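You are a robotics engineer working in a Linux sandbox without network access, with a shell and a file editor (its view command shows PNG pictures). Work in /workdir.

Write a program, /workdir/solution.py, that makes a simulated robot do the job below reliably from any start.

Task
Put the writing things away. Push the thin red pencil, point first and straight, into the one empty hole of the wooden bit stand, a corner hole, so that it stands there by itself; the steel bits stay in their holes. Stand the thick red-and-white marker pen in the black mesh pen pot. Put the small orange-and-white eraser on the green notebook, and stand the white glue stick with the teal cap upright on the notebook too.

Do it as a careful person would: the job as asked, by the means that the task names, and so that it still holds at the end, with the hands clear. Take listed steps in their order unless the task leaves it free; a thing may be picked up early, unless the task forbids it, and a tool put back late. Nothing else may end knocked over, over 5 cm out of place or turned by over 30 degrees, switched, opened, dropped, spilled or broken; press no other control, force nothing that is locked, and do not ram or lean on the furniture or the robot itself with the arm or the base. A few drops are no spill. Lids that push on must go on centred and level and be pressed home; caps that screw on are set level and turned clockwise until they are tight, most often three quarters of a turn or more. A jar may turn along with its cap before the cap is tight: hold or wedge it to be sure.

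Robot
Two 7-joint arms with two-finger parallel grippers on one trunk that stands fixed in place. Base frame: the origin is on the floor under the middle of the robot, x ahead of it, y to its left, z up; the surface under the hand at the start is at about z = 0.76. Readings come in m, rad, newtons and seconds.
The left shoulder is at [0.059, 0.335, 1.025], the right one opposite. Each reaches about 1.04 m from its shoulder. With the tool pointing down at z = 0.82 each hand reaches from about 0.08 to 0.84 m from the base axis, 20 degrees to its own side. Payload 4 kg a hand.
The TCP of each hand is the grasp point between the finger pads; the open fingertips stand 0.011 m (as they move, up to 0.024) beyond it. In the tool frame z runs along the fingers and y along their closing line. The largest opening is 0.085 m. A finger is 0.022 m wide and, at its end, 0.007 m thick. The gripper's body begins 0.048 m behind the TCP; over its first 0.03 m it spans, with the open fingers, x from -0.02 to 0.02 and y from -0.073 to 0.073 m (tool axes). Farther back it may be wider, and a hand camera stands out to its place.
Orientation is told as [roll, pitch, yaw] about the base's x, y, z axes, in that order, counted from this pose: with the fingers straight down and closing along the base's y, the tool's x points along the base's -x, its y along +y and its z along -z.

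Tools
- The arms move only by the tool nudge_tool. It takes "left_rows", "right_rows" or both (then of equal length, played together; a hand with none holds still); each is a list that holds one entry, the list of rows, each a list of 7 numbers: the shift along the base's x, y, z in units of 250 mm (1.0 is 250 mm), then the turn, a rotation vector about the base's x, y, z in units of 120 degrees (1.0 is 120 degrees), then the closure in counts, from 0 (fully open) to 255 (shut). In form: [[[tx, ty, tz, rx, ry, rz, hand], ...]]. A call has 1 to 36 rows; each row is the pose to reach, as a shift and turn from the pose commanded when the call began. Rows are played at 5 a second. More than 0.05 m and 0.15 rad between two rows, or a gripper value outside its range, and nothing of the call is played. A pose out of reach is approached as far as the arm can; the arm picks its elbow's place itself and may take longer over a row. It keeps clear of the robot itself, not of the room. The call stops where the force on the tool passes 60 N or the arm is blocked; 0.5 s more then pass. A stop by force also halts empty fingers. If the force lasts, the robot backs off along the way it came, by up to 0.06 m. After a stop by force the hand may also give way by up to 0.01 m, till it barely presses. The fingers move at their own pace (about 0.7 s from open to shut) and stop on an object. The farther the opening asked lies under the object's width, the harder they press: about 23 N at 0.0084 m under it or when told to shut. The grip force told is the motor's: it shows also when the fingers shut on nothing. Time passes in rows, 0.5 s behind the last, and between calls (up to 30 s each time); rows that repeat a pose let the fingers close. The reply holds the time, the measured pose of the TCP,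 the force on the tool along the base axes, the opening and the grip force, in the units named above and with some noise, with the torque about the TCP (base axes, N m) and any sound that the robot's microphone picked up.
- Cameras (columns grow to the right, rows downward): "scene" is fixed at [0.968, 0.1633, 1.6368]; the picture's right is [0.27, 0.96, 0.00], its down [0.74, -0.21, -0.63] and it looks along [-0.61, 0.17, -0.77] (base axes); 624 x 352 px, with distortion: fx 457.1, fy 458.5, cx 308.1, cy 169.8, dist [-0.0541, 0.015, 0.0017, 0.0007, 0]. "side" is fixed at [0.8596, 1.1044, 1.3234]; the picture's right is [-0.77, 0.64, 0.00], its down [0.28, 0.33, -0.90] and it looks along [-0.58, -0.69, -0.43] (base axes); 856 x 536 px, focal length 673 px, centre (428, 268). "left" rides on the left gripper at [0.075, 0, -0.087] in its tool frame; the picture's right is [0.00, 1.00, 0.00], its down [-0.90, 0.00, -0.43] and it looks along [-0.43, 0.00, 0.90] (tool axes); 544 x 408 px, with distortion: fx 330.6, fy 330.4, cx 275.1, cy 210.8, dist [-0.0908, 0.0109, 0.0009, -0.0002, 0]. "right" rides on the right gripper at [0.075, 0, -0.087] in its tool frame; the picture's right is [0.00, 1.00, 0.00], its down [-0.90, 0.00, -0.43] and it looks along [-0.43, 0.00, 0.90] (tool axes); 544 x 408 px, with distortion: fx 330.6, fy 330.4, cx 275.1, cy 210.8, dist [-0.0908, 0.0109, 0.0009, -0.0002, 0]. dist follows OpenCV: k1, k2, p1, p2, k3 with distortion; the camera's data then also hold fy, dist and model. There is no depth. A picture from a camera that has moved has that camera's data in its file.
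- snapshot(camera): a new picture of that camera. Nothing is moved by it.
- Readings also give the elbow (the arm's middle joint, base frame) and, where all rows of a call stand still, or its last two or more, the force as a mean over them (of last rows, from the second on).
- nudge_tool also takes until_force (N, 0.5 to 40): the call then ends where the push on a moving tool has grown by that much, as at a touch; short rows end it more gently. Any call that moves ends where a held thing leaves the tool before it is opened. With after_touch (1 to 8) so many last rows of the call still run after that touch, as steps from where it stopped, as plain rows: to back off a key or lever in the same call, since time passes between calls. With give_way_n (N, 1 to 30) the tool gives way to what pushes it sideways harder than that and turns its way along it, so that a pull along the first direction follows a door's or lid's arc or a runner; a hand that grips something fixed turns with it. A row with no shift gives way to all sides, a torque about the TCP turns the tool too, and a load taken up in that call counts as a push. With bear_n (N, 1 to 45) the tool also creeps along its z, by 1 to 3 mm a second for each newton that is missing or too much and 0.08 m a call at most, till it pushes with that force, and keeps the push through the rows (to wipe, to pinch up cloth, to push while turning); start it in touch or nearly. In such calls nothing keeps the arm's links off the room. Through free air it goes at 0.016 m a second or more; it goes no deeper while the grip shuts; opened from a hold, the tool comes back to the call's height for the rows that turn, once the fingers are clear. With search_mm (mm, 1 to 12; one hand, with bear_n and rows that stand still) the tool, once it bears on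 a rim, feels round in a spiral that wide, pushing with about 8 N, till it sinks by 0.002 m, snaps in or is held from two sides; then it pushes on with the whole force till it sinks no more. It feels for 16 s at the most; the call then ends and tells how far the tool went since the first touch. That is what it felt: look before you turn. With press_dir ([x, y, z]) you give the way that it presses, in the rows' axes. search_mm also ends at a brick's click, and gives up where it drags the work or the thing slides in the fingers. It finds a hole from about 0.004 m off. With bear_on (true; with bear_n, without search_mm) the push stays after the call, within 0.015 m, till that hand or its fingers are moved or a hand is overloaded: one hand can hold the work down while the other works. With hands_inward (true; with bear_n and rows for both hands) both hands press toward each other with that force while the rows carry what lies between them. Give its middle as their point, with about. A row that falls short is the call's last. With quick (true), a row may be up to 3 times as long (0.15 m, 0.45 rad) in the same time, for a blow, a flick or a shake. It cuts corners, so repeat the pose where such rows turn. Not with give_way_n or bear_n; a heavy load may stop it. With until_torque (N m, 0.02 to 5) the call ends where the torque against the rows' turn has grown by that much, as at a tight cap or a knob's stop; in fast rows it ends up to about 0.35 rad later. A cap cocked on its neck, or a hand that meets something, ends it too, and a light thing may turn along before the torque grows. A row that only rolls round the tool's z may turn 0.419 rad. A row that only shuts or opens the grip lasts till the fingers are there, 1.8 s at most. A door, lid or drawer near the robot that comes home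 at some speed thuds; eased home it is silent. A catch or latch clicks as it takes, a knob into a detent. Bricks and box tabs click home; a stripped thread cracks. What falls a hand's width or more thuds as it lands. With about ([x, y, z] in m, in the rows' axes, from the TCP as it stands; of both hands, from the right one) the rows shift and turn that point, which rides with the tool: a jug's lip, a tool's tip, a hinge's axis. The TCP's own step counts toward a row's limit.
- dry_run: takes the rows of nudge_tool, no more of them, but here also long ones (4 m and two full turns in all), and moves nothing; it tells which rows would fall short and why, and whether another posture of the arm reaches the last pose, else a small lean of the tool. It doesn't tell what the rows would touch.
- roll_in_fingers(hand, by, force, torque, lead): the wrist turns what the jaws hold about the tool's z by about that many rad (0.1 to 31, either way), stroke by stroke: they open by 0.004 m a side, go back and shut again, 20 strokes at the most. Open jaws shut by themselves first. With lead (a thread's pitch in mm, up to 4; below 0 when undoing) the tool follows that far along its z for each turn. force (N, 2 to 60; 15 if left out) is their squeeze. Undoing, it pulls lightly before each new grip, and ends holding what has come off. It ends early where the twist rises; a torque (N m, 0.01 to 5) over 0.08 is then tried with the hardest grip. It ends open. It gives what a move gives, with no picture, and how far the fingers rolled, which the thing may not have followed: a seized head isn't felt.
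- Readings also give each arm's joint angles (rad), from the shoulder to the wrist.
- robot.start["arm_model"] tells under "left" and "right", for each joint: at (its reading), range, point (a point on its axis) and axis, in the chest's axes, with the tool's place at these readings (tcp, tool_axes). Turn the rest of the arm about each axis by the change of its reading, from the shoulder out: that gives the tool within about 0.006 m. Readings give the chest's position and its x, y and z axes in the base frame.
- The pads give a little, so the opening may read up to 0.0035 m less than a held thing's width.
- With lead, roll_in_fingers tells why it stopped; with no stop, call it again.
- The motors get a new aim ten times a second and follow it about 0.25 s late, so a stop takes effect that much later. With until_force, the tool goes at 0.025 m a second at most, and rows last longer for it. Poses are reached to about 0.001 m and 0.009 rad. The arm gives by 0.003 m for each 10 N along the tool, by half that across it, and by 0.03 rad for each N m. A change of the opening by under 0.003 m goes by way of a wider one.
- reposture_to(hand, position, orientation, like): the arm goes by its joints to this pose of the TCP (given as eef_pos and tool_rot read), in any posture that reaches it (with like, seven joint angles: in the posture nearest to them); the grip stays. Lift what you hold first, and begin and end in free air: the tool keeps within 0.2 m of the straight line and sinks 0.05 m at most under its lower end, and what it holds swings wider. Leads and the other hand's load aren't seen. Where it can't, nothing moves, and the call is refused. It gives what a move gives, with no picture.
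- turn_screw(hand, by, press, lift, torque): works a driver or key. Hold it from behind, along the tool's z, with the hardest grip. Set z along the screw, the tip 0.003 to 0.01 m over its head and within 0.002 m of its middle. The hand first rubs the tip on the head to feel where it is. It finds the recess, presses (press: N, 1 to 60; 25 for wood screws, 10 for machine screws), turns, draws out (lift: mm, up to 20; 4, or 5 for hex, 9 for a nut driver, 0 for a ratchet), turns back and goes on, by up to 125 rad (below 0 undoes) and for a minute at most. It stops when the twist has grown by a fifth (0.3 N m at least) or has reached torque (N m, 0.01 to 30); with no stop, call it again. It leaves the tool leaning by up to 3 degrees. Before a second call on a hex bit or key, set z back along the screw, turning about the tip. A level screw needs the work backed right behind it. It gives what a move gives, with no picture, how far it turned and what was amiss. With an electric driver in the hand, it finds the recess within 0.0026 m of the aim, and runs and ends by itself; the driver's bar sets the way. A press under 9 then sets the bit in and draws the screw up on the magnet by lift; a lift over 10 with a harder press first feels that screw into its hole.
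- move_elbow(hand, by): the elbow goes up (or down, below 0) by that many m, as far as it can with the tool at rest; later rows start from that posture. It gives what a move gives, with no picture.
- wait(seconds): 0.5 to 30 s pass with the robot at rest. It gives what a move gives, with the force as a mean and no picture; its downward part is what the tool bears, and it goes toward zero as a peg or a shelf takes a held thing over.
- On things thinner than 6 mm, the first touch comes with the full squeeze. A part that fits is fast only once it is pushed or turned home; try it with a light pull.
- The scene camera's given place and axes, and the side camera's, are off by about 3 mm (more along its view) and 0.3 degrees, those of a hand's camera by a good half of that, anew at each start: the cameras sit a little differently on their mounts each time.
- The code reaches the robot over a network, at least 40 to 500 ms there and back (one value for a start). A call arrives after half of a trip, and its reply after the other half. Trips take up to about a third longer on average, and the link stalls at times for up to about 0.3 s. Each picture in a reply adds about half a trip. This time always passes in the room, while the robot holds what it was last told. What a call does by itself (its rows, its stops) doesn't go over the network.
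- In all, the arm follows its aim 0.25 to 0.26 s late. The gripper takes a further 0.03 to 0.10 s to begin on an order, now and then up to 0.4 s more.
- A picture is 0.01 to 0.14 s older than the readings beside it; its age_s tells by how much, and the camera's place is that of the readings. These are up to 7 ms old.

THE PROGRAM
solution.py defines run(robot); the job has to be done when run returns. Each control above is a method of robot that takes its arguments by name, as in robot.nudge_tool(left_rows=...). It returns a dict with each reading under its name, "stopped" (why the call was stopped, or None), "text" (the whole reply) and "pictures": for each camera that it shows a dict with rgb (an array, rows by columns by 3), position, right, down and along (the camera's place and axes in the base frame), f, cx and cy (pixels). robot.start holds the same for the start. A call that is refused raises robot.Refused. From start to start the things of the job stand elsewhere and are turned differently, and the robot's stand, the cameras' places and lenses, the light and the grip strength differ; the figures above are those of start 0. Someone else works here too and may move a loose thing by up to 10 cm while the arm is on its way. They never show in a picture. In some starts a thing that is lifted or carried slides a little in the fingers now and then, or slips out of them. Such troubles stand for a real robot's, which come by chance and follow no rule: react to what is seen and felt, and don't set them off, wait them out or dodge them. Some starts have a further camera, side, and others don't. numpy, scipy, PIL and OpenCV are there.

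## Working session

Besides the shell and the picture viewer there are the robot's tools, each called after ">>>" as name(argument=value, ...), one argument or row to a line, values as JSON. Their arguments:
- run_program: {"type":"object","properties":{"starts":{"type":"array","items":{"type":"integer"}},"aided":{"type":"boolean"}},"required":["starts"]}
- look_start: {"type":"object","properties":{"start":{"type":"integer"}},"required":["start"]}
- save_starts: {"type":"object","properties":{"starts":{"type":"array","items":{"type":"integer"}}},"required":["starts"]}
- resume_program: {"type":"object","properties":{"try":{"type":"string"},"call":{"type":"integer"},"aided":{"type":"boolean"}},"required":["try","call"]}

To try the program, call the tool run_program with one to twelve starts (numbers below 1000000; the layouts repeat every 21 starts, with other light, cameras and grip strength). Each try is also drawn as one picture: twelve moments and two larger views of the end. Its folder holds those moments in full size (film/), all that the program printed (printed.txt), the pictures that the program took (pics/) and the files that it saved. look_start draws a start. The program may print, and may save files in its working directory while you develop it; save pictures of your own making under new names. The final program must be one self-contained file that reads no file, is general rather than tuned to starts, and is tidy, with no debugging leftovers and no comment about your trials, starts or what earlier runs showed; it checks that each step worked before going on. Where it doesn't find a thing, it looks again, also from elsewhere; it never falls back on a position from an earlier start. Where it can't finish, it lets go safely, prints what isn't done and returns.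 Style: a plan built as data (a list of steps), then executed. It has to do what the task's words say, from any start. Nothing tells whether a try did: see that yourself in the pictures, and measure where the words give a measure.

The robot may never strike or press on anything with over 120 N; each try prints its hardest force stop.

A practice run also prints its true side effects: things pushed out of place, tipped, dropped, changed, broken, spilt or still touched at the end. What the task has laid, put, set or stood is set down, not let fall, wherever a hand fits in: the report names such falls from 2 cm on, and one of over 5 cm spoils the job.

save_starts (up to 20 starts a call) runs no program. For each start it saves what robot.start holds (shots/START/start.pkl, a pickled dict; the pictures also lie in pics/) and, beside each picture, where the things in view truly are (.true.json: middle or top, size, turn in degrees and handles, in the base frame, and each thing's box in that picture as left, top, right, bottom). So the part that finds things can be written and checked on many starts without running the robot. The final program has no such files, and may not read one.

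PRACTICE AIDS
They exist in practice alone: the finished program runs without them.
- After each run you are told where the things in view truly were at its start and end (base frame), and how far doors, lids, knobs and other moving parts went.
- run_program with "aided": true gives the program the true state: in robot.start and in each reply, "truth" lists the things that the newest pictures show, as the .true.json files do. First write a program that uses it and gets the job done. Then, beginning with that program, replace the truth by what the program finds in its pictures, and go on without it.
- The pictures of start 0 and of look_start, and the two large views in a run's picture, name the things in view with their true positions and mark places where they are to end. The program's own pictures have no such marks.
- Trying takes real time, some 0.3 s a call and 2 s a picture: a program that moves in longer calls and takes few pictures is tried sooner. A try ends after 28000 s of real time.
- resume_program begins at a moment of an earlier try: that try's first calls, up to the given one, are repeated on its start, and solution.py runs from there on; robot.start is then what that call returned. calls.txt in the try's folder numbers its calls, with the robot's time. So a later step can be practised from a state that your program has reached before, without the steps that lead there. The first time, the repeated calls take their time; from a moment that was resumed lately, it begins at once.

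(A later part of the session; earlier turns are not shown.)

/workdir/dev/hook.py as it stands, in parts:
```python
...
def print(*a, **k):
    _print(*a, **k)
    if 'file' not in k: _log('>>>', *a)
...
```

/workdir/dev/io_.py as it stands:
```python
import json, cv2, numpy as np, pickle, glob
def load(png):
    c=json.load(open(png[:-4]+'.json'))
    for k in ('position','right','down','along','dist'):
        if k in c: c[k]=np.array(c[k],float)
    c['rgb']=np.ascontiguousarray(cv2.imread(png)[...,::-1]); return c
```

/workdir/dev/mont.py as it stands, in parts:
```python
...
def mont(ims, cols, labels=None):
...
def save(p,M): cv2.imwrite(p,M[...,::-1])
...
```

>>> run_program(
  starts=[0,2,10,14],
  aided=true,
)

```text
start 0: the program ran to its end; ended at 436 s after 594 calls; force stops 0; side effects: pencil is still touched; picture: runs/011_start0/film.png
truly, at the start (base frame, m): pencil middle [0.32, 0.35, 0.764], turned -90.0 degrees; stand hole for the size eight star bit top [0.407, 0.428, 0.77], turned -90.0 degrees; marker pen middle [0.32, 0.55, 0.769], turned -90.0 degrees; pen pot middle [0.39, 0.243, 0.809], turned 107.0 degrees; eraser middle [0.33, 0.765, 0.766], turned -62.0 degrees; notebook middle [0.55, 0.592, 0.766], turned 88.0 degrees; glue stick middle [0.436, 0.132, 0.808], turned 0.0 degrees; two millimetre hex bit middle [0.433, 0.428, 0.783], turned 0.0 degrees; size ten star bit middle [0.407, 0.404, 0.783], turned 0.0 degrees; two and a half millimetre hex bit middle [0.433, 0.404, 0.783], turned 0.0 degrees; size fifteen star bit middle [0.407, 0.38, 0.783], turned 0.0 degrees; three millimetre hex bit middle [0.433, 0.38, 0.783], turned 0.0 degrees; size twenty star bit middle [0.407, 0.356, 0.783], turned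 0.0 degrees; bit stand middle [0.42, 0.38, 0.769], turned -90.0 degrees; four millimetre hex bit middle [0.433, 0.356, 0.783], turned 0.0 degrees; small cross bit middle [0.407, 0.332, 0.783], turned 0.0 degrees
truly, at the end (base frame, m): pencil middle [0.279, 0.6, 1.076], turned -90.0 degrees; stand hole for the size eight star bit top [0.407, 0.428, 0.77], turned -90.0 degrees; marker pen middle [0.311, 0.55, 0.768], turned -90.0 degrees; pen pot middle [0.39, 0.243, 0.809], turned 107.0 degrees; eraser middle [0.33, 0.765, 0.766], turned -62.0 degrees; notebook middle [0.55, 0.592, 0.766], turned 88.0 degrees; glue stick middle [0.436, 0.132, 0.808], turned 0.0 degrees; two millimetre hex bit middle [0.433, 0.428, 0.783], turned 0.0 degrees; size ten star bit middle [0.407, 0.404, 0.783], turned 0.0 degrees; two and a half millimetre hex bit middle [0.433, 0.404, 0.783], turned 0.0 degrees; size fifteen star bit middle [0.407, 0.38, 0.783], turned 0.0 degrees; three millimetre hex bit middle [0.433, 0.38, 0.783], turned 0.0 degrees; bit stand middle [0.42, 0.38, 0.769], turned -90.0 degrees; size twenty star bit middle [0.407, 0.356, 0.783], turned 0.0 degrees; four millimetre hex bit middle [0.433, 0.356, 0.783], turned 0.0 degrees; small cross bit middle [0.407, 0.332, 0.783], turned 0.0 degrees
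push the pencil into the empty hole of the bit stand
  the pencil isn't where it belongs
  the pencil doesn't find the hole
  the pencil doesn't find the hole
  the pencil doesn't find the hole
  the stand doesn't stay where it was seen
  a move was refused: it found no way there; nothing moved
NOT DONE: push the pencil into the empty hole of the bit stand
stand the marker in the pen pot
  a move was refused: it found no way there; nothing moved
  a move was refused: it found no way there; nothing moved
  a move was refused: it found no way there; nothing moved
  a move was refused: it found no way there; nothing moved
  a move was refused: it found no way there; nothing moved
  a move was refused: it found no way there; nothing moved
NOT DONE: stand the marker in the pen pot
put the eraser on the notebook
  the notebook doesn't stay where it was seen
  the notebook doesn't stay where it was seen
  the notebook doesn't stay where it was seen
  the notebook doesn't stay where it was seen
  the notebook doesn't stay where it was seen
  the notebook doesn't stay where it was seen
NOT DONE: put the eraser on the notebook
stand the glue stick on the notebook
  the notebook doesn't stay where it was seen
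  the notebook doesn't stay where it was seen
  the notebook doesn't stay where it was seen
  the notebook doesn't stay where it was seen
  the notebook doesn't stay where it was seen
  the notebook doesn't stay where it was seen
NOT DONE: stand the glue stick on the notebook

start 2: the program ran to its end; ended at 423 s after 344 calls; force stops 0; side effects: none; picture: runs/011_start2/film.png
truly, at the start (base frame, m): pencil middle [0.544, 0.092, 0.764], turned -135.0 degrees; stand hole for the size eight star bit top [0.661, 0.086, 0.77], turned -135.0 degrees; marker pen middle [0.686, 0.233, 0.769], turned -135.0 degrees; pen pot middle [0.321, -0.083, 0.809], turned 14.0 degrees; eraser middle [0.808, 0.434, 0.766], turned 93.0 degrees; notebook middle [0.859, 0.159, 0.766], turned 45.0 degrees; glue stick middle [0.431, -0.052, 0.808], turned -30.0 degrees; small cross bit middle [0.593, 0.018, 0.783], turned -45.0 degrees; narrow flat bit middle [0.612, -0.001, 0.783], turned -45.0 degrees; size twenty star bit middle [0.61, 0.035, 0.783], turned -45.0 degrees; four millimetre hex bit middle [0.629, 0.016, 0.783], turned -45.0 degrees; left slotted screw middle [0.615, -0.207, 0.777], turned -129.0 degrees; right slotted screw middle [0.6, -0.226, 0.777], turned -129.0 degrees; right cross screw middle [0.63, -0.189, 0.777], turned -129.0 degrees; size fifteen star bit middle [0.627, 0.052, 0.783], turned -45.0 degrees; left cross screw middle [0.645, -0.17, 0.777], turned -129.0 degrees
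truly, at the end (base frame, m): pencil middle [0.316, -0.098, 0.834], turned 73.0 degrees; stand hole for the size eight star bit top [0.661, 0.086, 0.77], turned -135.0 degrees; marker pen middle [0.686, 0.233, 0.769], turned -135.0 degrees; pen pot middle [0.321, -0.084, 0.809], turned 14.0 degrees; eraser middle [0.824, 0.194, 0.779], turned 75.0 degrees; notebook middle [0.859, 0.159, 0.766], turned 45.0 degrees; glue stick middle [0.431, -0.052, 0.808], turned -30.0 degrees; right lamp switch middle [0.606, -0.911, 1.124], turned to 9.0 degrees (shut -9.0, open 9.0)
truly, parts that move: right lamp switch turns from -9 (shut) to 9 (open) degrees: 9 at the start, 9 to 9 on the way, 9 at the end
push the pencil into the empty hole of the bit stand
  the empty hole doesn't show where it should
  the empty hole doesn't show where it should
  the stand doesn't stay where it was seen
  the pencil doesn't find the hole
  the pencil doesn't find the hole
  the empty hole doesn't show where it should
NOT DONE: push the pencil into the empty hole of the bit stand
stand the marker in the pen pot
put the eraser on the notebook
stand the glue stick on the notebook
  the glue doesn't stay where it was seen
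  the glue doesn't stay where it was seen
  the glue doesn't stay where it was seen
  the glue doesn't stay where it was seen
  no grip on the glue serves
  no grip on the glue serves
NOT DONE: stand the glue stick on the notebook

start 10: the program ran to its end; ended at 123 s after 78 calls; force stops 0; side effects: none; picture: runs/011_start10/film.png
truly, at the start (base frame, m): pencil middle [0.52, -0.15, 0.764], turned -90.0 degrees; stand hole for the size eight star bit top [0.607, -0.072, 0.77], turned -90.0 degrees; marker pen middle [0.52, 0.05, 0.769], turned -90.0 degrees; pen pot middle [0.476, -0.353, 0.809], turned -156.0 degrees; eraser middle [0.654, 0.412, 0.766], turned 15.0 degrees; notebook middle [0.797, 0.076, 0.766], turned 80.0 degrees; glue stick middle [0.519, -0.44, 0.808], turned 6.0 degrees; small cross bit middle [0.607, -0.168, 0.783], turned 0.0 degrees; size twenty star bit middle [0.607, -0.144, 0.783], turned 0.0 degrees; size fifteen star bit middle [0.607, -0.12, 0.783], turned 0.0 degrees; size ten star bit middle [0.607, -0.096, 0.783], turned 0.0 degrees; four millimetre hex bit middle [0.633, -0.144, 0.783], turned 0.0 degrees; narrow flat bit middle [0.633, -0.168, 0.783], turned 0.0 degrees; three millimetre hex bit middle [0.633, -0.12, 0.783], turned 0.0 degrees; bit stand middle [0.62, -0.12, 0.769], turned -90.0 degrees; two and a half millimetre hex bit middle [0.633, -0.096, 0.783], turned 0.0 degrees
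truly, at the end (base frame, m): pencil middle [0.52, -0.15, 0.764], turned -90.0 degrees; stand hole for the size eight star bit top [0.607, -0.072, 0.77], turned -90.0 degrees; marker pen middle [0.473, -0.347, 0.831], turned -86.0 degrees; pen pot middle [0.476, -0.353, 0.809], turned -156.0 degrees; eraser middle [0.75, 0.091, 0.779], turned -30.0 degrees; notebook middle [0.797, 0.076, 0.766], turned 80.0 degrees; glue stick middle [0.519, -0.44, 0.808], turned 6.0 degrees
truly, parts that move: calliper slide slides from 0 (shut) to 100 (open) mm: -0 at the start, -0 to -0 on the way, -0 at the end
push the pencil into the empty hole of the bit stand
  the right arm fell short of its goal
  the right arm fell short of its goal
  the right arm fell short of its goal
  the right arm fell short of its goal
  the right arm fell short of its goal
  the right arm fell short of its goal
NOT DONE: push the pencil into the empty hole of the bit stand
stand the marker in the pen pot
put the eraser on the notebook
stand the glue stick on the notebook
  no grip on the glue serves
  no grip on the glue serves
  no grip on the glue serves
  no grip on the glue serves
  no grip on the glue serves
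  no grip on the glue serves
NOT DONE: stand the glue stick on the notebook

start 14: the program ran to its end; ended at 265 s after 368 calls; force stops 0; side effects: none; picture: runs/011_start14/film.png
truly, at the start (base frame, m): pencil middle [0.509, 0.057, 0.764], turned -135.0 degrees; stand hole for the size eight star bit top [0.626, 0.05, 0.77], turned -135.0 degrees; marker pen middle [0.651, 0.198, 0.769], turned -135.0 degrees; pen pot middle [0.335, -0.171, 0.809], turned -73.0 degrees; eraser middle [0.727, 0.27, 0.766], turned 126.0 degrees; notebook middle [0.868, -0.03, 0.766], turned 54.0 degrees; glue stick middle [0.495, 0.089, 0.808], turned 123.0 degrees; small cross bit middle [0.558, -0.018, 0.783], turned -45.0 degrees; narrow flat bit middle [0.576, -0.036, 0.783], turned -45.0 degrees; size twenty star bit middle [0.575, -0.001, 0.783], turned -45.0 degrees; four millimetre hex bit middle [0.593, -0.019, 0.783], turned -45.0 degrees; size fifteen star bit middle [0.592, 0.016, 0.783], turned -45.0 degrees
truly, at the end (base frame, m): pencil middle [0.509, 0.057, 0.764], turned -135.0 degrees; stand hole for the size eight star bit top [0.626, 0.05, 0.77], turned -135.0 degrees; marker pen middle [0.339, -0.168, 0.831], turned 144.0 degrees; pen pot middle [0.335, -0.171, 0.809], turned -73.0 degrees; eraser middle [0.828, 0.001, 0.779], turned 90.0 degrees; notebook middle [0.868, -0.03, 0.766], turned 54.0 degrees; glue stick middle [0.495, 0.089, 0.808], turned 123.0 degrees
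push the pencil into the empty hole of the bit stand
  the right arm fell short of its goal
  the right arm fell short of its goal
  the right arm fell short of its goal
  the right arm fell short of its goal
  the right arm fell short of its goal
  the right arm fell short of its goal
NOT DONE: push the pencil into the empty hole of the bit stand
stand the marker in the pen pot
put the eraser on the notebook
stand the glue stick on the notebook
  the glue doesn't stay where it was seen
  the glue doesn't stay where it was seen
  the glue doesn't stay where it was seen
  the glue doesn't stay where it was seen
  the glue doesn't stay where it was seen
  the glue doesn't stay where it was seen
NOT DONE: stand the glue stick on the notebook
```

```bash
cd /workdir && grep -v best_route runs/011_start0/log.txt | head -95 | cut -c1-190
```

```text
    see pencil 0.98 [0.319 0.348] err [-1 -2 -0] 0.2
    see marker 0.96 [0.319 0.548] err [-1 -2 0] -0.9
    see eraser 0.94 [0.327 0.765] err [-3 -0 0] -3.4
    see notebook 0.99 [0.549 0.593] err [-1 1 0] 0.5
    see stand 0.90 [0.419 0.379] err [-1 -1 0] 1.7
    see pot 0.68 [0.390 0.242] up err [0 -1 0]
    see glue 0.86 [0.433 0.130] up err [-3 -2 0]
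    see pot 0.66 [0.388 0.240] up err [-2 -3 0]
>>> push the pencil into the empty hole of the bit stand
#1 t2.6 nudge r n5 p[0.3758 0.0171 1.1807] y180 t0 w0.0851 q[0.1 0.9 -0.0 1.8 2.3]
#2 t10.1 repos r n0 p[0.4598 -0.3302 1.1801] y0 t-0 w0.0851 q[0.1 1.2 -0.0 1.7 0.0]
#4 t14.1 nudge r n14 p[0.3605 -0.4783 1.1384] y-99 t0 w0.0851 q[0.4 1.5 -0.0 1.6 -1.3]
#5 t17.3 nudge r n13 p[0.2803 -0.6008 1.1043] y-180 t-0 w0.0851 q[0.6 1.6 -0.1 1.5 -2.2]
#7 t20.5 nudge l n10 p[0.4581 0.3384 0.9083] y135 t12 w0.0852 q[0.2 1.7 0.1 1.1 -2.4]
#8 snap left
    see stand 0.84 [0.420 0.353] err [0 -27 0] 1.9
    see stand 0.70 [0.417 0.378] err [-3 -2 0] -2.4
    emptiness [0.54 0.31 0.29 0.35] true 0 cpu 0.0
    best_grip left [0.32 0.39 0.79 -1.57 0.79] w0.0076 cost 10.4 cpu 0.0
#9 dry 'left hand would fall short: row 27, 28, 29 (row 27: joint 6, 7 at its end (1 is at the shoulder); short by 0.001 m and 0.489 rad; another posture of the arm reaches the last pose)'
#10 t23.9 nudge l n9 p[0.4586 0.3392 1.1809] y135 t11 w0.0339 q[0.2 1.1 0.1 1.9 -2.3]
#11 t31.4 repos l n0 p[0.4598 0.3305 1.1802] y-0 t0 w0.0339 q[-0.0 1.2 0.0 1.7 0.0]
#13 t35.9 nudge l n15 p[0.3196 0.4401 0.8983] y-89 t26 w0.0339 q[-0.1 2.1 -0.3 1.0 2.5]
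#14 snap left
    see pencil 0.98 [0.323 0.351] err [3 1 -0] 0.6
    see stand 0.91 [0.420 0.380] err [-0 0 0] -0.0
    best_grip left [0.32 0.39 0.79 -1.56 0.79] w0.0076 cost 7.5 cpu 0.0
#16 t38.3 nudge l n6 p[0.3218 0.3886 0.8045] y-90 t45 w0.0339 q[-0.2 2.1 -0.5 0.9 2.8]
#17 snap left
    see pencil 0.91 [0.322 0.352] err [2 2 -0] 1.5
    best_grip left [0.32 0.39 0.79 -1.54 0.79] w0.0076 cost 6.7 cpu 0.0
#18 t40.9 nudge l n8 uf p[0.3210 0.3904 0.7841] y-89 t45 w0.0339 q[-0.2 2.1 -0.5 0.9 2.8] STOP stopped in row 8 (left hand): the force on the tool changed by as much as was asked; the comman
#19 t42.3 nudge l n4 p[0.3202 0.3919 0.7863] y-89 t45 w0.0339 q[-0.2 2.1 -0.5 0.9 2.8]
#20 t43.5 nudge l n1 p[0.3202 0.3919 0.7863] y-89 t45 w0.0075 q[-0.2 2.1 -0.5 0.9 2.8]
#21 t44.9 nudge l n4 p[0.3210 0.3926 0.8252] y-89 t45 w0.0075 q[-0.2 2.1 -0.5 1.0 2.7]
#23 t49.4 nudge l n15 p[0.4203 0.3757 0.9337] y-75 t-45 w0.0075 q[0.0 1.8 0.6 1.3 0.6]
#24 snap left
      TRUTH pencil [0.320 0.350 0.764] -> [0.413 0.397 0.892] yaw -90.0->-162.0 tilt 90 z [0.806, 0.978]
    see stand 0.71 [0.458 0.415] err [38 35 0] 86.4
#26 t51.3 nudge l n4 p[0.4231 0.3539 0.9332] y-75 t-45 w0.0075 q[0.0 1.8 0.6 1.4 0.6]
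#27 snap left
      TRUTH pencil [0.413 0.397 0.892] -> [0.416 0.375 0.891] yaw -162.0->-161.0 tilt 90 z [0.805, 0.977]
    see stand 0.78 [0.425 0.378] err [5 -2 0] 0.9
#29 t53.2 nudge l n4 p[0.4252 0.3774 0.9334] y-75 t-45 w0.0075 q[0.0 1.8 0.6 1.3 0.6]
#30 snap left
      TRUTH pencil [0.416 0.375 0.891] -> [0.419 0.399 0.892] yaw -161.0->-179.0 tilt 90 z [0.805, 0.978]
    see stand 0.70 [0.422 0.408] err [2 28 0] -3.2
#32 t55.1 nudge l n4 p[0.4258 0.4042 0.9341] y-75 t-45 w0.0075 q[0.1 1.8 0.6 1.3 0.7]
#33 snap left
      TRUTH pencil [0.419 0.399 0.892] -> [0.419 0.426 0.892] yaw -179.0->-168.0 tilt 90 z [0.806, 0.978]
    LOST stand 0.64 shows 0.50 err [27 45 0] -46.7
#34 snap scene
#35 snap side
    see stand 0.97 [0.424 0.379] err [4 -1 0] 0.0
#37 t59.0 nudge l n11 p[0.4085 0.4330 0.9082] y-75 t12 w0.0075 q[-0.1 2.0 -0.2 0.9 1.9]
#38 snap left
      TRUTH pencil [0.419 0.426 0.892] -> [0.414 0.411 0.867] yaw -168.0->-77.0 tilt 33 z [0.816, 0.917]
    see stand 0.79 [0.421 0.354] err [1 -26 0] -0.9
    see stand 0.44 [0.423 0.379] err [3 -1 0] 1.4
#40 t62.2 nudge l n9 p[0.3754 0.4071 0.9104] y-30 t11 w0.0075 q[-0.0 2.2 -0.3 0.7 1.1]
#41 snap left
      TRUTH pencil [0.414 0.411 0.867] -> [0.395 0.395 0.869] yaw -77.0->-32.0 tilt 34 z [0.818, 0.919]
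    see stand 0.80 [0.421 0.408] err [1 28 0] -0.0
    see stand 0.56 [0.423 0.382] err [3 2 0] -0.3
    emptiness [0.53 0.27 0.19 0.18] true 0 cpu 0.0
#43 t67.4 nudge l n19 p[0.4242 0.4817 0.9322] y75 t-45 w0.0075 q[0.3 1.4 -0.5 1.7 -0.3]
#44 snap left
      TRUTH pencil [0.395 0.395 0.869] -> [0.419 0.460 0.890] yaw -32.0->-24.0 tilt 90 z [0.804, 0.976]
    see stand 0.90 [0.421 0.382] err [1 2 0] 0.0
    see stand 0.44 [0.421 0.383] err [1 3 0] 0.0
    centre_hole 0.67 shift [-2.7 0.3] err [-2.1 3.5] cpu 0.0
    pencil_point [0.4183 0.4597 0.8054] shift [0.5 -0.1 -0.7] true [0.419, 0.46, 0.89] 90 [0.804, 0.976] cpu 0.0
#45 t69.0 nudge l n4 p[0.4089 0.4531 0.9139] y75 t-45 w0.0075 q[0.3 1.5 -0.5 1.6 -0.3]
#46 t71.9 nudge l n14 uf p[0.4107 0.4527 0.8975] y75 t-45 w0.0075 q[0.3 1.5 -0.6 1.6 -0.3] STOP stopped in row 12 (left hand): the force on the tool changed by as much as was asked; the comm
#47 snap left
      TRUTH pencil [0.419 0.460 0.890] -> [0.406 0.430 0.856] yaw -24.0->-47.0 tilt 91 z [0.77, 0.942]
    pencil_point [0.4049 0.4303 0.7720] shift [0.0 0.0 1.3] true [0.406, 0.43, 0.856] 91 [0.77, 0.942] cpu 0.0
#48 t73.9 nudge l n7 uf p[0.4111 0.4536 0.8977] y75 t-45 w0.0075 q[0.3 1.5 -0.6 1.6 -0.3] STOP stopped in row 6 (left hand): the force on the tool changed by as much as was asked; the comman
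    see pencil 1.00 [0.406 0.432] up err [-0 2 1]
#49 t74.9 nudge l n1 p[0.4110 0.4536 0.8976] y75 t-45 w0.0273 q[0.3 1.5 -0.6 1.6 -0.3]
#50 t76.5 nudge l n5 p[0.4254 0.5079 0.9845] y75 t-45 w0.0273 q[0.3 1.3 -0.5 1.9 -0.4]
#51 snap left
      TRUTH pencil [0.406 0.430 0.856] -> [0.353 0.491 0.771] yaw -47.0->-64.0 tilt 173 z [0.758, 0.784]
      TRUTH marker [0.320 0.550 0.769] -> [0.311 0.550 0.768] yaw -90.0->-90.0 tilt 54 z [0.754, 0.782]
#53 t80.6 nudge l n14 p[0.3639 0.2782 1.0316] y75 t40 w0.0273 q[0.3 1.9 0.6 1.4 -2.2]
#54 snap left
      TRUTH pencil [0.353 0.491 0.771] -> [0.361 0.494 0.764] yaw -64.0->-70.0 tilt 126 z [0.758, 0.769]
>>>   the pencil isn't where it belongs
#55 snap scene
#56 snap side
    see pencil 0.89 [0.358 0.493] err [-3 -1 -0] -1.4
    best_grip left [0.35 0.51 0.79 -1.25 0.79] w0.0076 cost 22.5 cpu 0.0
#58 t87.6 nudge l n23 p[0.3201 0.6090 0.8713] y-71 t40 w0.0223 q[1.2 1.6 0.9 1.8 1.2]
#59 snap left
    see pencil 0.96 [0.364 0.495] err [3 1 -0] -0.3
```

```bash
cd /workdir && head -34 runs/011_start10/log.txt | cut -c1-260; grep -n -A14 ">>> stand the glue" runs/011_start10/log.txt | cut -c1-200
```

```text
    see pencil 0.94 [0.518 -0.150] err [-2 -0 -0] 0.0
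    see marker 0.94 [0.519 0.049] err [-1 -1 0] -0.3
    see notebook 1.00 [0.798 0.079] err [1 3 0] -0.1
    see pencil 0.97 [0.519 -0.151] err [-1 -1 -0] 0.2
    see marker 0.89 [0.520 0.050] err [0 -0 0] 1.3
    see glue 0.88 [0.518 -0.441] up err [-1 -1 0]
    see stand 0.98 [0.620 -0.121] err [0 -1 0] -0.2
    see pot 0.62 [0.474 -0.356] up err [-2 -3 0]
    see eraser 0.92 [0.657 0.414] err [3 2 0] 2.6
>>> push the pencil into the empty hole of the bit stand
    best_route to [0.28 0.60 1.10 3.14 0.00] cost 116.6 cpu 0.3
#1 t2.9 nudge l n4 p[0.3635 0.0987 1.1798] y180 t0 w0.0852 q[-0.0 1.2 0.0 1.7 2.5]
#2 t10.9 repos l n0 p[0.4593 0.3300 1.1797] y0 t-0 w0.0852 q[0.1 1.2 -0.0 1.7 0.0]
    best_route to [0.28 0.60 1.10 3.14 0.00] cost 5.4 cpu 0.3
    best_route to [0.28 0.60 1.10 -3.14 0.00] cost 118.7 cpu 0.3
#4 t15.1 nudge l n14 p[0.3604 0.4788 1.1386] y99 t0 w0.0852 q[0.3 1.5 -0.0 1.6 -1.2]
#5 t18.4 nudge l n13 p[0.2797 0.6007 1.1050] y180 t-0 w0.0852 q[0.6 1.6 -0.1 1.5 -2.2]
    best_route to [0.66 -0.16 0.91 2.36 0.20] cost 1.9 cpu 0.3
    best_route to [0.66 -0.16 0.91 8.64 0.20] cost 202.4 cpu 0.3
#7 t21.8 nudge r n10 p[0.6598 -0.1602 0.9087] y135 t11 w0.085 q[-0.4 0.8 0.2 1.5 2.0]
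#8 snap right
    see stand 0.98 [0.618 -0.120] err [-2 -0 0] -0.4
    see stand 0.68 [0.617 -0.121] err [-3 -1 0] -2.1
    emptiness [0.75 0.32 0.26 0.27] true 0 cpu 0.0
    best_grip right [0.52 -0.11 0.79 -1.57 0.79] w0.0076 cost 7.6 cpu 0.0
    best_route to [0.52 -0.06 0.90 4.72 0.45] cost 115.4 cpu 0.3
    best_route to [0.52 -0.06 0.90 -1.57 0.45] cost 6.3 cpu 0.3
#9 dry 'right hand would fall short: row 27, 28, 29, 30, 31, 32, 33, 34, 35, 36 (row 27: joint 6, 7 at its end (1 is at the shoulder); short by 0.001 m and 1.134 rad; another posture of the arm reaches the last pose)'
#10 t25.3 nudge r n9 p[0.6599 -0.1606 1.0549] y135 t11 w0.0332 q[-0.3 0.1 0.1 2.1 2.1]
>>>   the right arm fell short of its goal
    best_grip right [0.52 -0.11 0.79 -1.57 0.79] w0.0076 cost 7.6 cpu 0.0
    best_route to [0.52 -0.06 0.90 4.72 0.45] cost 115.5 cpu 0.3
    best_route to [0.52 -0.06 0.90 -1.57 0.45] cost 6.4 cpu 0.3
#11 dry 'right hand would fall short: row 27, 28, 29, 30, 31, 32, 33, 34, 35, 36 (row 27: joint 6, 7 at its end (1 is at the shoulder); short by 0.001 m and 1.169 rad; another posture of the arm reaches the last pose)'
127:>>> stand the glue stick on the notebook
128-    best_grip right [0.52 -0.45 0.83 1.57 0.70] w0.025 cost 15.4 cpu 0.4
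129-    best_route to [0.28 0.60 1.10 -1.31 0.00] cost 4.6 cpu 0.3
130-    best_route to [0.28 0.60 1.10 4.97 0.00] cost 124.0 cpu 0.3
131-#60 t101.9 nudge l n19 p[0.2798 0.6001 1.1030] y-75 t-0 w0.0414 q[-0.3 1.6 0.0 1.5 2.2]
132-    best_route to [0.52 -0.54 0.99 1.57 0.45] cost 1.9 cpu 0.3
133-    best_route to [0.52 -0.54 0.99 -4.71 0.45] cost 122.0 cpu 0.3
134-#62 t105.3 nudge r n10 p[0.5194 -0.5445 0.9870] y90 t26 w0.0509 q[0.4 1.1 -0.6 1.7 2.4]
135-#63 snap right
136-    see glue 0.87 [0.517 -0.439] up err [-2 1 0]
137-    best_grip right [0.52 -0.44 0.83 1.83 0.70] w0.025 cost 6.5 cpu 0.4
138-    best_route to [0.52 -0.44 0.89 1.83 0.70] cost 0.9 cpu 0.2
139-    best_route to [0.52 -0.44 0.89 -4.45 0.70] cost 118.9 cpu 0.2
140-#65 t108.5 nudge r n6 p[0.5167 -0.4424 0.8943] y105 t40 w0.0509 q[0.2 1.3 -0.6 1.6 2.6]
141-#66 snap right
```

```bash
cd /workdir && sed -n 44,52p runs/011_start0/calls.txt; ls runs/011_start0/pics | grep png | head -24 | tr '\n' ' '; python3 - <<'E'
import sys,glob; sys.path.insert(0,'dev')
from io_ import *; from mont import *
fs=[f for f in sorted(glob.glob('runs/011_start0/pics/*left.png'))][1:]
fs=[fs[i] for i in (0,3,5,9,10,11)]
save('view/a.png',mont([load(f)['rgb'] for f in fs],3,[f[-12:] for f in fs]))
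E
cat > solution.py <<'E'
import numpy as np
def run(robot):
    def rep(tag):
        r=robot.snapshot(camera='side'); t=[t for t in r['truth'] if t['name']=='pencil'][0]; print(tag,t['centre'],t['yaw'],t['tilt'],t['foot_top_z'])
    rep('held')
    r=robot.nudge_tool(left_rows=[[[0,0,0,0,0,0,172]]]); print(r['left_width'],r['time_s']); rep('open')
    robot.wait(seconds=1.0); rep('1s')
    robot.wait(seconds=2.0); rep('3s')
    d=np.array([np.cos(1.309)*.707,np.sin(1.309)*.707,.707])
    for k in range(4):
        robot.nudge_tool(left_rows=[[[*(d*0.005*j/0.25),0,0,0,172] for j in (1,2,3)]]); rep(f'back {k}')
E
```

```text
44 67.5 s snapshot
45 69.0 s nudge_tool
46 71.9 s nudge_tool
47 72.0 s snapshot
48 73.9 s nudge_tool
49 74.9 s nudge_tool
50 76.5 s nudge_tool
51 76.6 s snapshot
52 77.0 s dry_run
000_left.png 000_right.png 000_scene.png 000_side.png 010_left.png 018_left.png 022_left.png 031_left.png 034_left.png 037_left.png 041_left.png 042_scene.png 043_side.png 046_left.png 050_left.png 054_left.png 057_left.png 062_left.png 066_left.png 067_scene.png 068_side.png 072_left.png 075_left.png 084_left.png 
```

View /workdir/view/a.png

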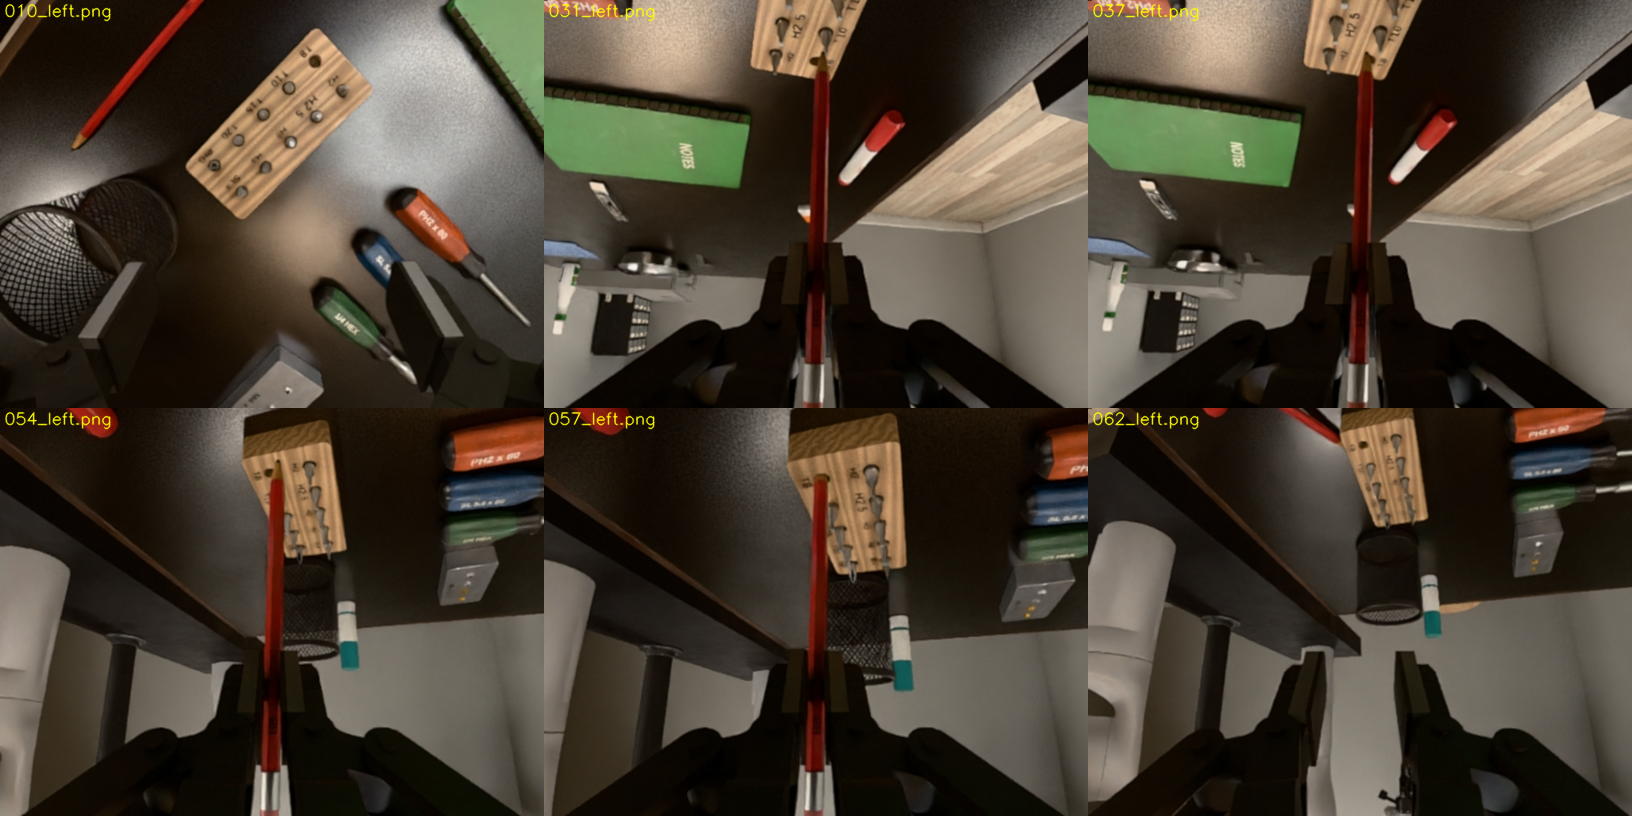

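>>> resume_program(
  try="runs/011_start0",
  call=48,
  aided=true,
)

```text
start 0: the program ran to its end; ended at 85 s after 15 calls; force stops 0; side effects: none; picture: runs/012_start0/film.png
truly, at the start (base frame, m): pencil middle [0.32, 0.35, 0.764], turned -90.0 degrees; stand hole for the size eight star bit top [0.407, 0.428, 0.77], turned -90.0 degrees; marker pen middle [0.32, 0.55, 0.769], turned -90.0 degrees; pen pot middle [0.39, 0.243, 0.809], turned 107.0 degrees; eraser middle [0.33, 0.765, 0.766], turned -62.0 degrees; notebook middle [0.55, 0.592, 0.766], turned 88.0 degrees; glue stick middle [0.436, 0.132, 0.808], turned 0.0 degrees; two millimetre hex bit middle [0.433, 0.428, 0.783], turned 0.0 degrees; size ten star bit middle [0.407, 0.404, 0.783], turned 0.0 degrees; two and a half millimetre hex bit middle [0.433, 0.404, 0.783], turned 0.0 degrees; size fifteen star bit middle [0.407, 0.38, 0.783], turned 0.0 degrees; three millimetre hex bit middle [0.433, 0.38, 0.783], turned 0.0 degrees; size twenty star bit middle [0.407, 0.356, 0.783], turned 0.0 degrees; bit stand middle [0.42, 0.38, 0.769], turned -90.0 degrees; four millimetre hex bit middle [0.433, 0.356, 0.783], turned 0.0 degrees; small cross bit middle [0.407, 0.332, 0.783], turned 0.0 degrees
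truly, at the end (base frame, m): pencil middle [0.31, 0.466, 0.764], turned -40.0 degrees; stand hole for the size eight star bit top [0.407, 0.428, 0.77], turned -90.0 degrees; marker pen middle [0.312, 0.55, 0.768], turned -90.0 degrees; pen pot middle [0.39, 0.243, 0.809], turned 107.0 degrees; eraser middle [0.33, 0.765, 0.766], turned -62.0 degrees; notebook middle [0.55, 0.592, 0.766], turned 88.0 degrees; glue stick middle [0.436, 0.132, 0.808], turned 0.0 degrees; two millimetre hex bit middle [0.433, 0.428, 0.783], turned 0.0 degrees; two and a half millimetre hex bit middle [0.433, 0.404, 0.783], turned 0.0 degrees; size ten star bit middle [0.407, 0.404, 0.783], turned 0.0 degrees; three millimetre hex bit middle [0.433, 0.38, 0.783], turned 0.0 degrees; size fifteen star bit middle [0.407, 0.38, 0.783], turned 0.0 degrees; bit stand middle [0.42, 0.38, 0.769], turned -90.0 degrees; four millimetre hex bit middle [0.433, 0.356, 0.783], turned 0.0 degrees; size twenty star bit middle [0.407, 0.356, 0.783], turned 0.0 degrees; small cross bit middle [0.407, 0.332, 0.783], turned 0.0 degrees
held [0.406, 0.431, 0.856] -52.0 91 [0.77, 0.942]
0.0282 74.9
open [0.398, 0.432, 0.856] -23.0 91 [0.77, 0.942]
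1s [0.398, 0.432, 0.856] -23.0 91 [0.77, 0.942]
3s [0.398, 0.432, 0.856] -23.0 91 [0.77, 0.942]
back 0 [0.334, 0.481, 0.783] -36.0 86 [0.777, 0.79]
back 1 [0.31, 0.466, 0.764] -40.0 0 [0.76, 0.768]
back 2 [0.31, 0.466, 0.764] -40.0 0 [0.76, 0.768]
back 3 [0.31, 0.466, 0.764] -40.0 0 [0.76, 0.768]
```

```bash
cd /workdir && grep -v "^move" runs/008_start0/printed.txt | cut -c1-220 | grep -v "^left\|^right\|^chest" | tail -32; grep -A12 "pushed\|searched" runs/008_start0/printed.txt | grep "^move" | cut -c1-170; echo; grep -v "^move" runs/007_start5/printed.txt | cut -c1-160 | tail; cat runs/008_start0/calls.txt | tail -22 | tr '\n' ';'
```

```text
  above (0, 1.5) [ 0.3  0.9 13.7]
  touch (0, 1.5) [ 0.7  0.2 -0.6] [-0.5, 0.6, 2.6] []
  above (0, -2.5) [ 0.1 -2.9 12.1]
  touch (0, -2.5) [-0.5 -3.9  8.5] [-0.6, 0.0, 1.3] []
  above (2.5, 0) [ 2.3  0.4 13.7]
  touch (2.5, 0) [ 1.8  0.2 -0.5] [0.2, 0.3, -0.1] []
  above (-3.2, 0) [-2.3  1.1 12.9]
  touch (-3.2, 0) [-2.4 -0.   8.3] [0.3, 0.1, 0.0] []
  above (0, 3.5) [-0.1  3.2 13.6]
  touch (0, 3.5) [0.2 4.2 8.3] [-0.1, 1.0, 0.3] []
   x ([0.407, 0.432, 0.865], 120.0, 90, [0.779, 0.951]) [0.42, 0.38, 0.769]
  above (3, 3.5) [ 3.3  3.4 13.2]
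  touch [2.7 3.1 8.4]
time_s: 66.9
the left tool went since the first touch: [0.006, -0.0012, -0.0019]
  search [8.9 2.1 6.4]
   searched ([0.415, 0.43, 0.865], 161.0, 94, [0.779, 0.951]) [0.42, 0.38, 0.769]
   pushed sideways ([0.437, 0.434, 0.861], -174.0, 106, [0.778, 0.945]) [0.42, 0.38, 0.769]
   back ([0.437, 0.428, 0.861], 172.0, 108, [0.778, 0.944]) [0.42, 0.38, 0.769]
move left 4 t 69.1 pos [0.4367, 0.4299, 0.8863] err [-0.1  0.   0.1] F [-0.4, 0.1, -0.4] T [-0.03, -0.01, 0.01] w 0.0221 0.1 stop None []
move left 5 t 70.7 pos [0.4357, 0.4417, 0.8838] err [-1.1 -0.2 -2.4] F [0.2, -1.0, 0.2] T [0.02, -0.01, 0.0] w 0.0221 0.1 stop None []
move left 5 t 73.1 pos [0.4363, 0.4301, 0.8845] err [-0.5  0.2 -1.7] F [0.8, 0.5, 1.0] T [0.03, -0.02, -0.01] w 0.0221 0.1 stop None []

   upright ([0.459, 0.48, 0.975], -50.0, 87, [0.889, 1.061]) [0.47, 0.43, 0.769]
   over ([0.459, 0.481, 0.87], -47.0, 87, [0.784, 0.956]) [0.47, 0.43, 0.769]
   tip [0.46193056 0.47776024 0.77947298] [-0.2, -0.2, 0.4] [-0.02, 0.01, -0.01] []
   3 ([0.459, 0.481, 0.865], -48.0, 87, [0.779, 0.951]) [0.47, 0.43, 0.769]
   tip [0.46186766 0.47658029 0.77956058] [-0.2, -1.0, 0.7] [-0.02, -0.02, 0.01] []
   6 ([0.459, 0.48, 0.865], -46.0, 87, [0.779, 0.951]) [0.47, 0.43, 0.769]
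   tip [0.45979492 0.47856156 0.77917816] [0.1, -0.1, -0.2] [0.0, -0.01, -0.01] []
   12 ([0.459, 0.48, 0.866], -42.0, 87, [0.78, 0.952]) [0.47, 0.43, 0.769]
   open ([0.365, 0.508, 0.764], -34.0, 86, [0.76, 0.768]) [0.47, 0.43, 0.769]
   away ([0.365, 0.508, 0.764], -34.0, 86, [0.76, 0.768]) [0.47, 0.43, 0.769]
18 33.2 s nudge_tool;19 34.7 s nudge_tool;20 35.5 s nudge_tool;21 36.5 s nudge_tool;22 39.1 s nudge_tool;23 40.1 s nudge_tool;24 41.1 s nudge_tool;25 42.7 s nudge_tool;26 43.5 s nudge_tool;27 44.5 s nudge_tool;28 46.2 s nudge_tool;29 46.3 s snapshot;30 47.1 s nudge_tool;31 48.1 s nudge_tool;32 49.8 s nudge_tool;33 66.9 s nudge_tool;34 67.0 s snapshot;35 69.1 s nudge_tool;36 70.7 s nudge_tool;37 70.7 s snapshot;38 73.1 s nudge_tool;39 73.2 s snapshot;
```

```bash
cd /workdir && tail -9 runs/007_start0/calls.txt | tr '\n' ';'; cat > solution.py <<'E'
import numpy as np
def run(robot):
    def rep(tag):
        r=robot.snapshot(camera='side'); t=[t for t in r['truth'] if t['name']=='pencil'][0]; print(tag,t['centre'],t['yaw'],t['tilt'],t['foot_top_z'])
    def mv(d,g,n=3,**k):
        r=robot.nudge_tool(left_rows=[[[*(np.array(d)/1000*j/n/0.25),0,0,0,g] for j in range(1,n+1)]],**k); print('   ',r['left_eef_pos'],r['left_force'],r['left_width'],[r[k] for k in r if 'sound' in k or 'hear' in k]); return r
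    if robot.start['time_s']>60:
        rep('held')
        for k in range(4):
            mv([0,0,-1.5],255); rep('push')
        mv([0,0,5],255); rep('eased')
        mv([0,0,0],172,1); rep('open')
        robot.wait(seconds=1.0); rep('1s')
    else:
        rep('standing')
        for k in range(5):
            mv([0,5 if k==0 else 3,0],190); rep('side')
        mv([0,-17,0],190,6); rep('back'); robot.wait(seconds=1.0); rep('1s')
E
```

```text
19 33.1 s wait;20 33.2 s snapshot;21 34.6 s nudge_tool;22 35.7 s wait;23 35.8 s snapshot;24 37.4 s nudge_tool;25 37.5 s snapshot;26 39.1 s nudge_tool;27 39.1 s snapshot;
```

>>> resume_program(
  try="runs/011_start0",
  call=48,
  aided=true,
)

```text
start 0: the program ran to its end; ended at 83 s after 15 calls; force stops 0; side effects: pencil is still touched; picture: runs/013_start0/film.png
truly, at the start (base frame, m): pencil middle [0.32, 0.35, 0.764], turned -90.0 degrees; stand hole for the size eight star bit top [0.407, 0.428, 0.77], turned -90.0 degrees; marker pen middle [0.32, 0.55, 0.769], turned -90.0 degrees; pen pot middle [0.39, 0.243, 0.809], turned 107.0 degrees; eraser middle [0.33, 0.765, 0.766], turned -62.0 degrees; notebook middle [0.55, 0.592, 0.766], turned 88.0 degrees; glue stick middle [0.436, 0.132, 0.808], turned 0.0 degrees; two millimetre hex bit middle [0.433, 0.428, 0.783], turned 0.0 degrees; size ten star bit middle [0.407, 0.404, 0.783], turned 0.0 degrees; two and a half millimetre hex bit middle [0.433, 0.404, 0.783], turned 0.0 degrees; size fifteen star bit middle [0.407, 0.38, 0.783], turned 0.0 degrees; three millimetre hex bit middle [0.433, 0.38, 0.783], turned 0.0 degrees; size twenty star bit middle [0.407, 0.356, 0.783], turned 0.0 degrees; bit stand middle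 [0.42, 0.38, 0.769], turned -90.0 degrees; four millimetre hex bit middle [0.433, 0.356, 0.783], turned 0.0 degrees; small cross bit middle [0.407, 0.332, 0.783], turned 0.0 degrees
truly, at the end (base frame, m): pencil middle [0.399, 0.432, 0.856], turned -25.0 degrees; stand hole for the size eight star bit top [0.407, 0.428, 0.77], turned -90.0 degrees; marker pen middle [0.32, 0.55, 0.769], turned -90.0 degrees; pen pot middle [0.39, 0.243, 0.809], turned 107.0 degrees; eraser middle [0.33, 0.765, 0.766], turned -62.0 degrees; notebook middle [0.55, 0.592, 0.766], turned 88.0 degrees; glue stick middle [0.436, 0.132, 0.808], turned 0.0 degrees; two millimetre hex bit middle [0.433, 0.428, 0.783], turned 0.0 degrees; size ten star bit middle [0.407, 0.404, 0.783], turned 0.0 degrees; two and a half millimetre hex bit middle [0.433, 0.404, 0.783], turned 0.0 degrees; size fifteen star bit middle [0.407, 0.38, 0.783], turned 0.0 degrees; three millimetre hex bit middle [0.433, 0.38, 0.783], turned 0.0 degrees; bit stand middle [0.42, 0.38, 0.769], turned -90.0 degrees; size twenty star bit middle [0.407, 0.356, 0.783], turned 0.0 degrees; four millimetre hex bit middle [0.433, 0.356, 0.783], turned 0.0 degrees; small cross bit middle [0.407, 0.332, 0.783], turned 0.0 degrees
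held [0.406, 0.431, 0.856] -52.0 91 [0.77, 0.942]
    [0.4108, 0.4537, 0.8969] [-1.3, 0.4, 3.3] 0.0072 []
push [0.406, 0.431, 0.856] -54.0 91 [0.77, 0.942]
    [0.4112, 0.453, 0.8969] [-0.6, 0.2, 7.1] 0.0072 []
push [0.406, 0.431, 0.856] -57.0 91 [0.77, 0.942]
    [0.4114, 0.4531, 0.8968] [-0.1, -0.1, 9.1] 0.0072 []
push [0.406, 0.431, 0.856] -60.0 91 [0.77, 0.942]
    [0.4116, 0.4529, 0.8966] [-0.8, -0.5, 14.4] 0.0072 []
push [0.406, 0.431, 0.856] -62.0 91 [0.77, 0.942]
    [0.411, 0.4526, 0.897] [0.8, -0.4, 1.2] 0.0072 []
eased [0.406, 0.431, 0.856] -52.0 91 [0.77, 0.942]
    [0.4109, 0.4527, 0.8969] [0.9, -0.4, -0.1] 0.0278 []
open [0.399, 0.432, 0.856] -25.0 91 [0.77, 0.942]
1s [0.399, 0.432, 0.856] -25.0 91 [0.77, 0.942]
```

>>> resume_program(
  try="runs/007_start0",
  call=25,
  aided=true,
)

```text
start 0: the program ran to its end; ended at 48 s after 15 calls; force stops 0; side effects: none; picture: runs/014_start0/film.png
truly, at the start (base frame, m): pencil middle [0.32, 0.35, 0.764], turned -90.0 degrees; stand hole for the size eight star bit top [0.407, 0.428, 0.77], turned -90.0 degrees; marker pen middle [0.32, 0.55, 0.769], turned -90.0 degrees; pen pot middle [0.39, 0.243, 0.809], turned 107.0 degrees; eraser middle [0.33, 0.765, 0.766], turned -62.0 degrees; notebook middle [0.55, 0.592, 0.766], turned 88.0 degrees; glue stick middle [0.436, 0.132, 0.808], turned 0.0 degrees; two millimetre hex bit middle [0.433, 0.428, 0.783], turned 0.0 degrees; size ten star bit middle [0.407, 0.404, 0.783], turned 0.0 degrees; two and a half millimetre hex bit middle [0.433, 0.404, 0.783], turned 0.0 degrees; size fifteen star bit middle [0.407, 0.38, 0.783], turned 0.0 degrees; three millimetre hex bit middle [0.433, 0.38, 0.783], turned 0.0 degrees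; size twenty star bit middle [0.407, 0.356, 0.783], turned 0.0 degrees; bit stand middle [0.42, 0.38, 0.769], turned -90.0 degrees; four millimetre hex bit middle [0.433, 0.356, 0.783], turned 0.0 degrees; small cross bit middle [0.407, 0.332, 0.783], turned 0.0 degrees
truly, at the end (base frame, m): pencil middle [0.399, 0.454, 0.851], turned -73.0 degrees; stand hole for the size eight star bit top [0.407, 0.428, 0.77], turned -90.0 degrees; marker pen middle [0.32, 0.55, 0.769], turned -90.0 degrees; pen pot middle [0.39, 0.243, 0.809], turned 107.0 degrees; eraser middle [0.33, 0.765, 0.766], turned -62.0 degrees; notebook middle [0.55, 0.592, 0.766], turned 88.0 degrees; glue stick middle [0.436, 0.132, 0.808], turned 0.0 degrees; two millimetre hex bit middle [0.433, 0.428, 0.783], turned 0.0 degrees; two and a half millimetre hex bit middle [0.433, 0.404, 0.783], turned 0.0 degrees; size ten star bit middle [0.407, 0.404, 0.783], turned 0.0 degrees; three millimetre hex bit middle [0.433, 0.38, 0.783], turned 0.0 degrees; size fifteen star bit middle [0.407, 0.38, 0.783], turned 0.0 degrees; bit stand middle [0.42, 0.38, 0.769], turned -90.0 degrees; four millimetre hex bit middle [0.433, 0.356, 0.783], turned 0.0 degrees; size twenty star bit middle [0.407, 0.356, 0.783], turned 0.0 degrees; narrow flat bit middle [0.433, 0.332, 0.783], turned 0.0 degrees
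standing [0.408, 0.429, 0.856] -15.0 90 [0.77, 0.942]
    [0.4283, 0.4339, 0.8785] [-0.1, 0.2, 0.8] 0.0219 []
side [0.408, 0.429, 0.856] -15.0 90 [0.77, 0.942]
    [0.4281, 0.436, 0.8788] [-0.4, -0.3, -0.6] 0.0219 []
side [0.408, 0.429, 0.856] -15.0 90 [0.77, 0.942]
    [0.4284, 0.4388, 0.8791] [-0.9, -0.4, 0.3] 0.0219 []
side [0.405, 0.443, 0.855] -80.0 84 [0.769, 0.94]
    [0.4285, 0.4427, 0.8792] [-0.4, 0.3, -0.4] 0.0219 []
side [0.403, 0.447, 0.854] -77.0 79 [0.769, 0.939]
    [0.4279, 0.4446, 0.879] [-0.1, -0.5, -0.1] 0.0219 []
side [0.399, 0.454, 0.851] -73.0 73 [0.769, 0.934]
    [0.4282, 0.4276, 0.8787] [-0.4, -0.1, 0.6] 0.0219 []
back [0.399, 0.454, 0.851] -73.0 73 [0.769, 0.934]
1s [0.399, 0.454, 0.851] -73.0 73 [0.769, 0.934]
```

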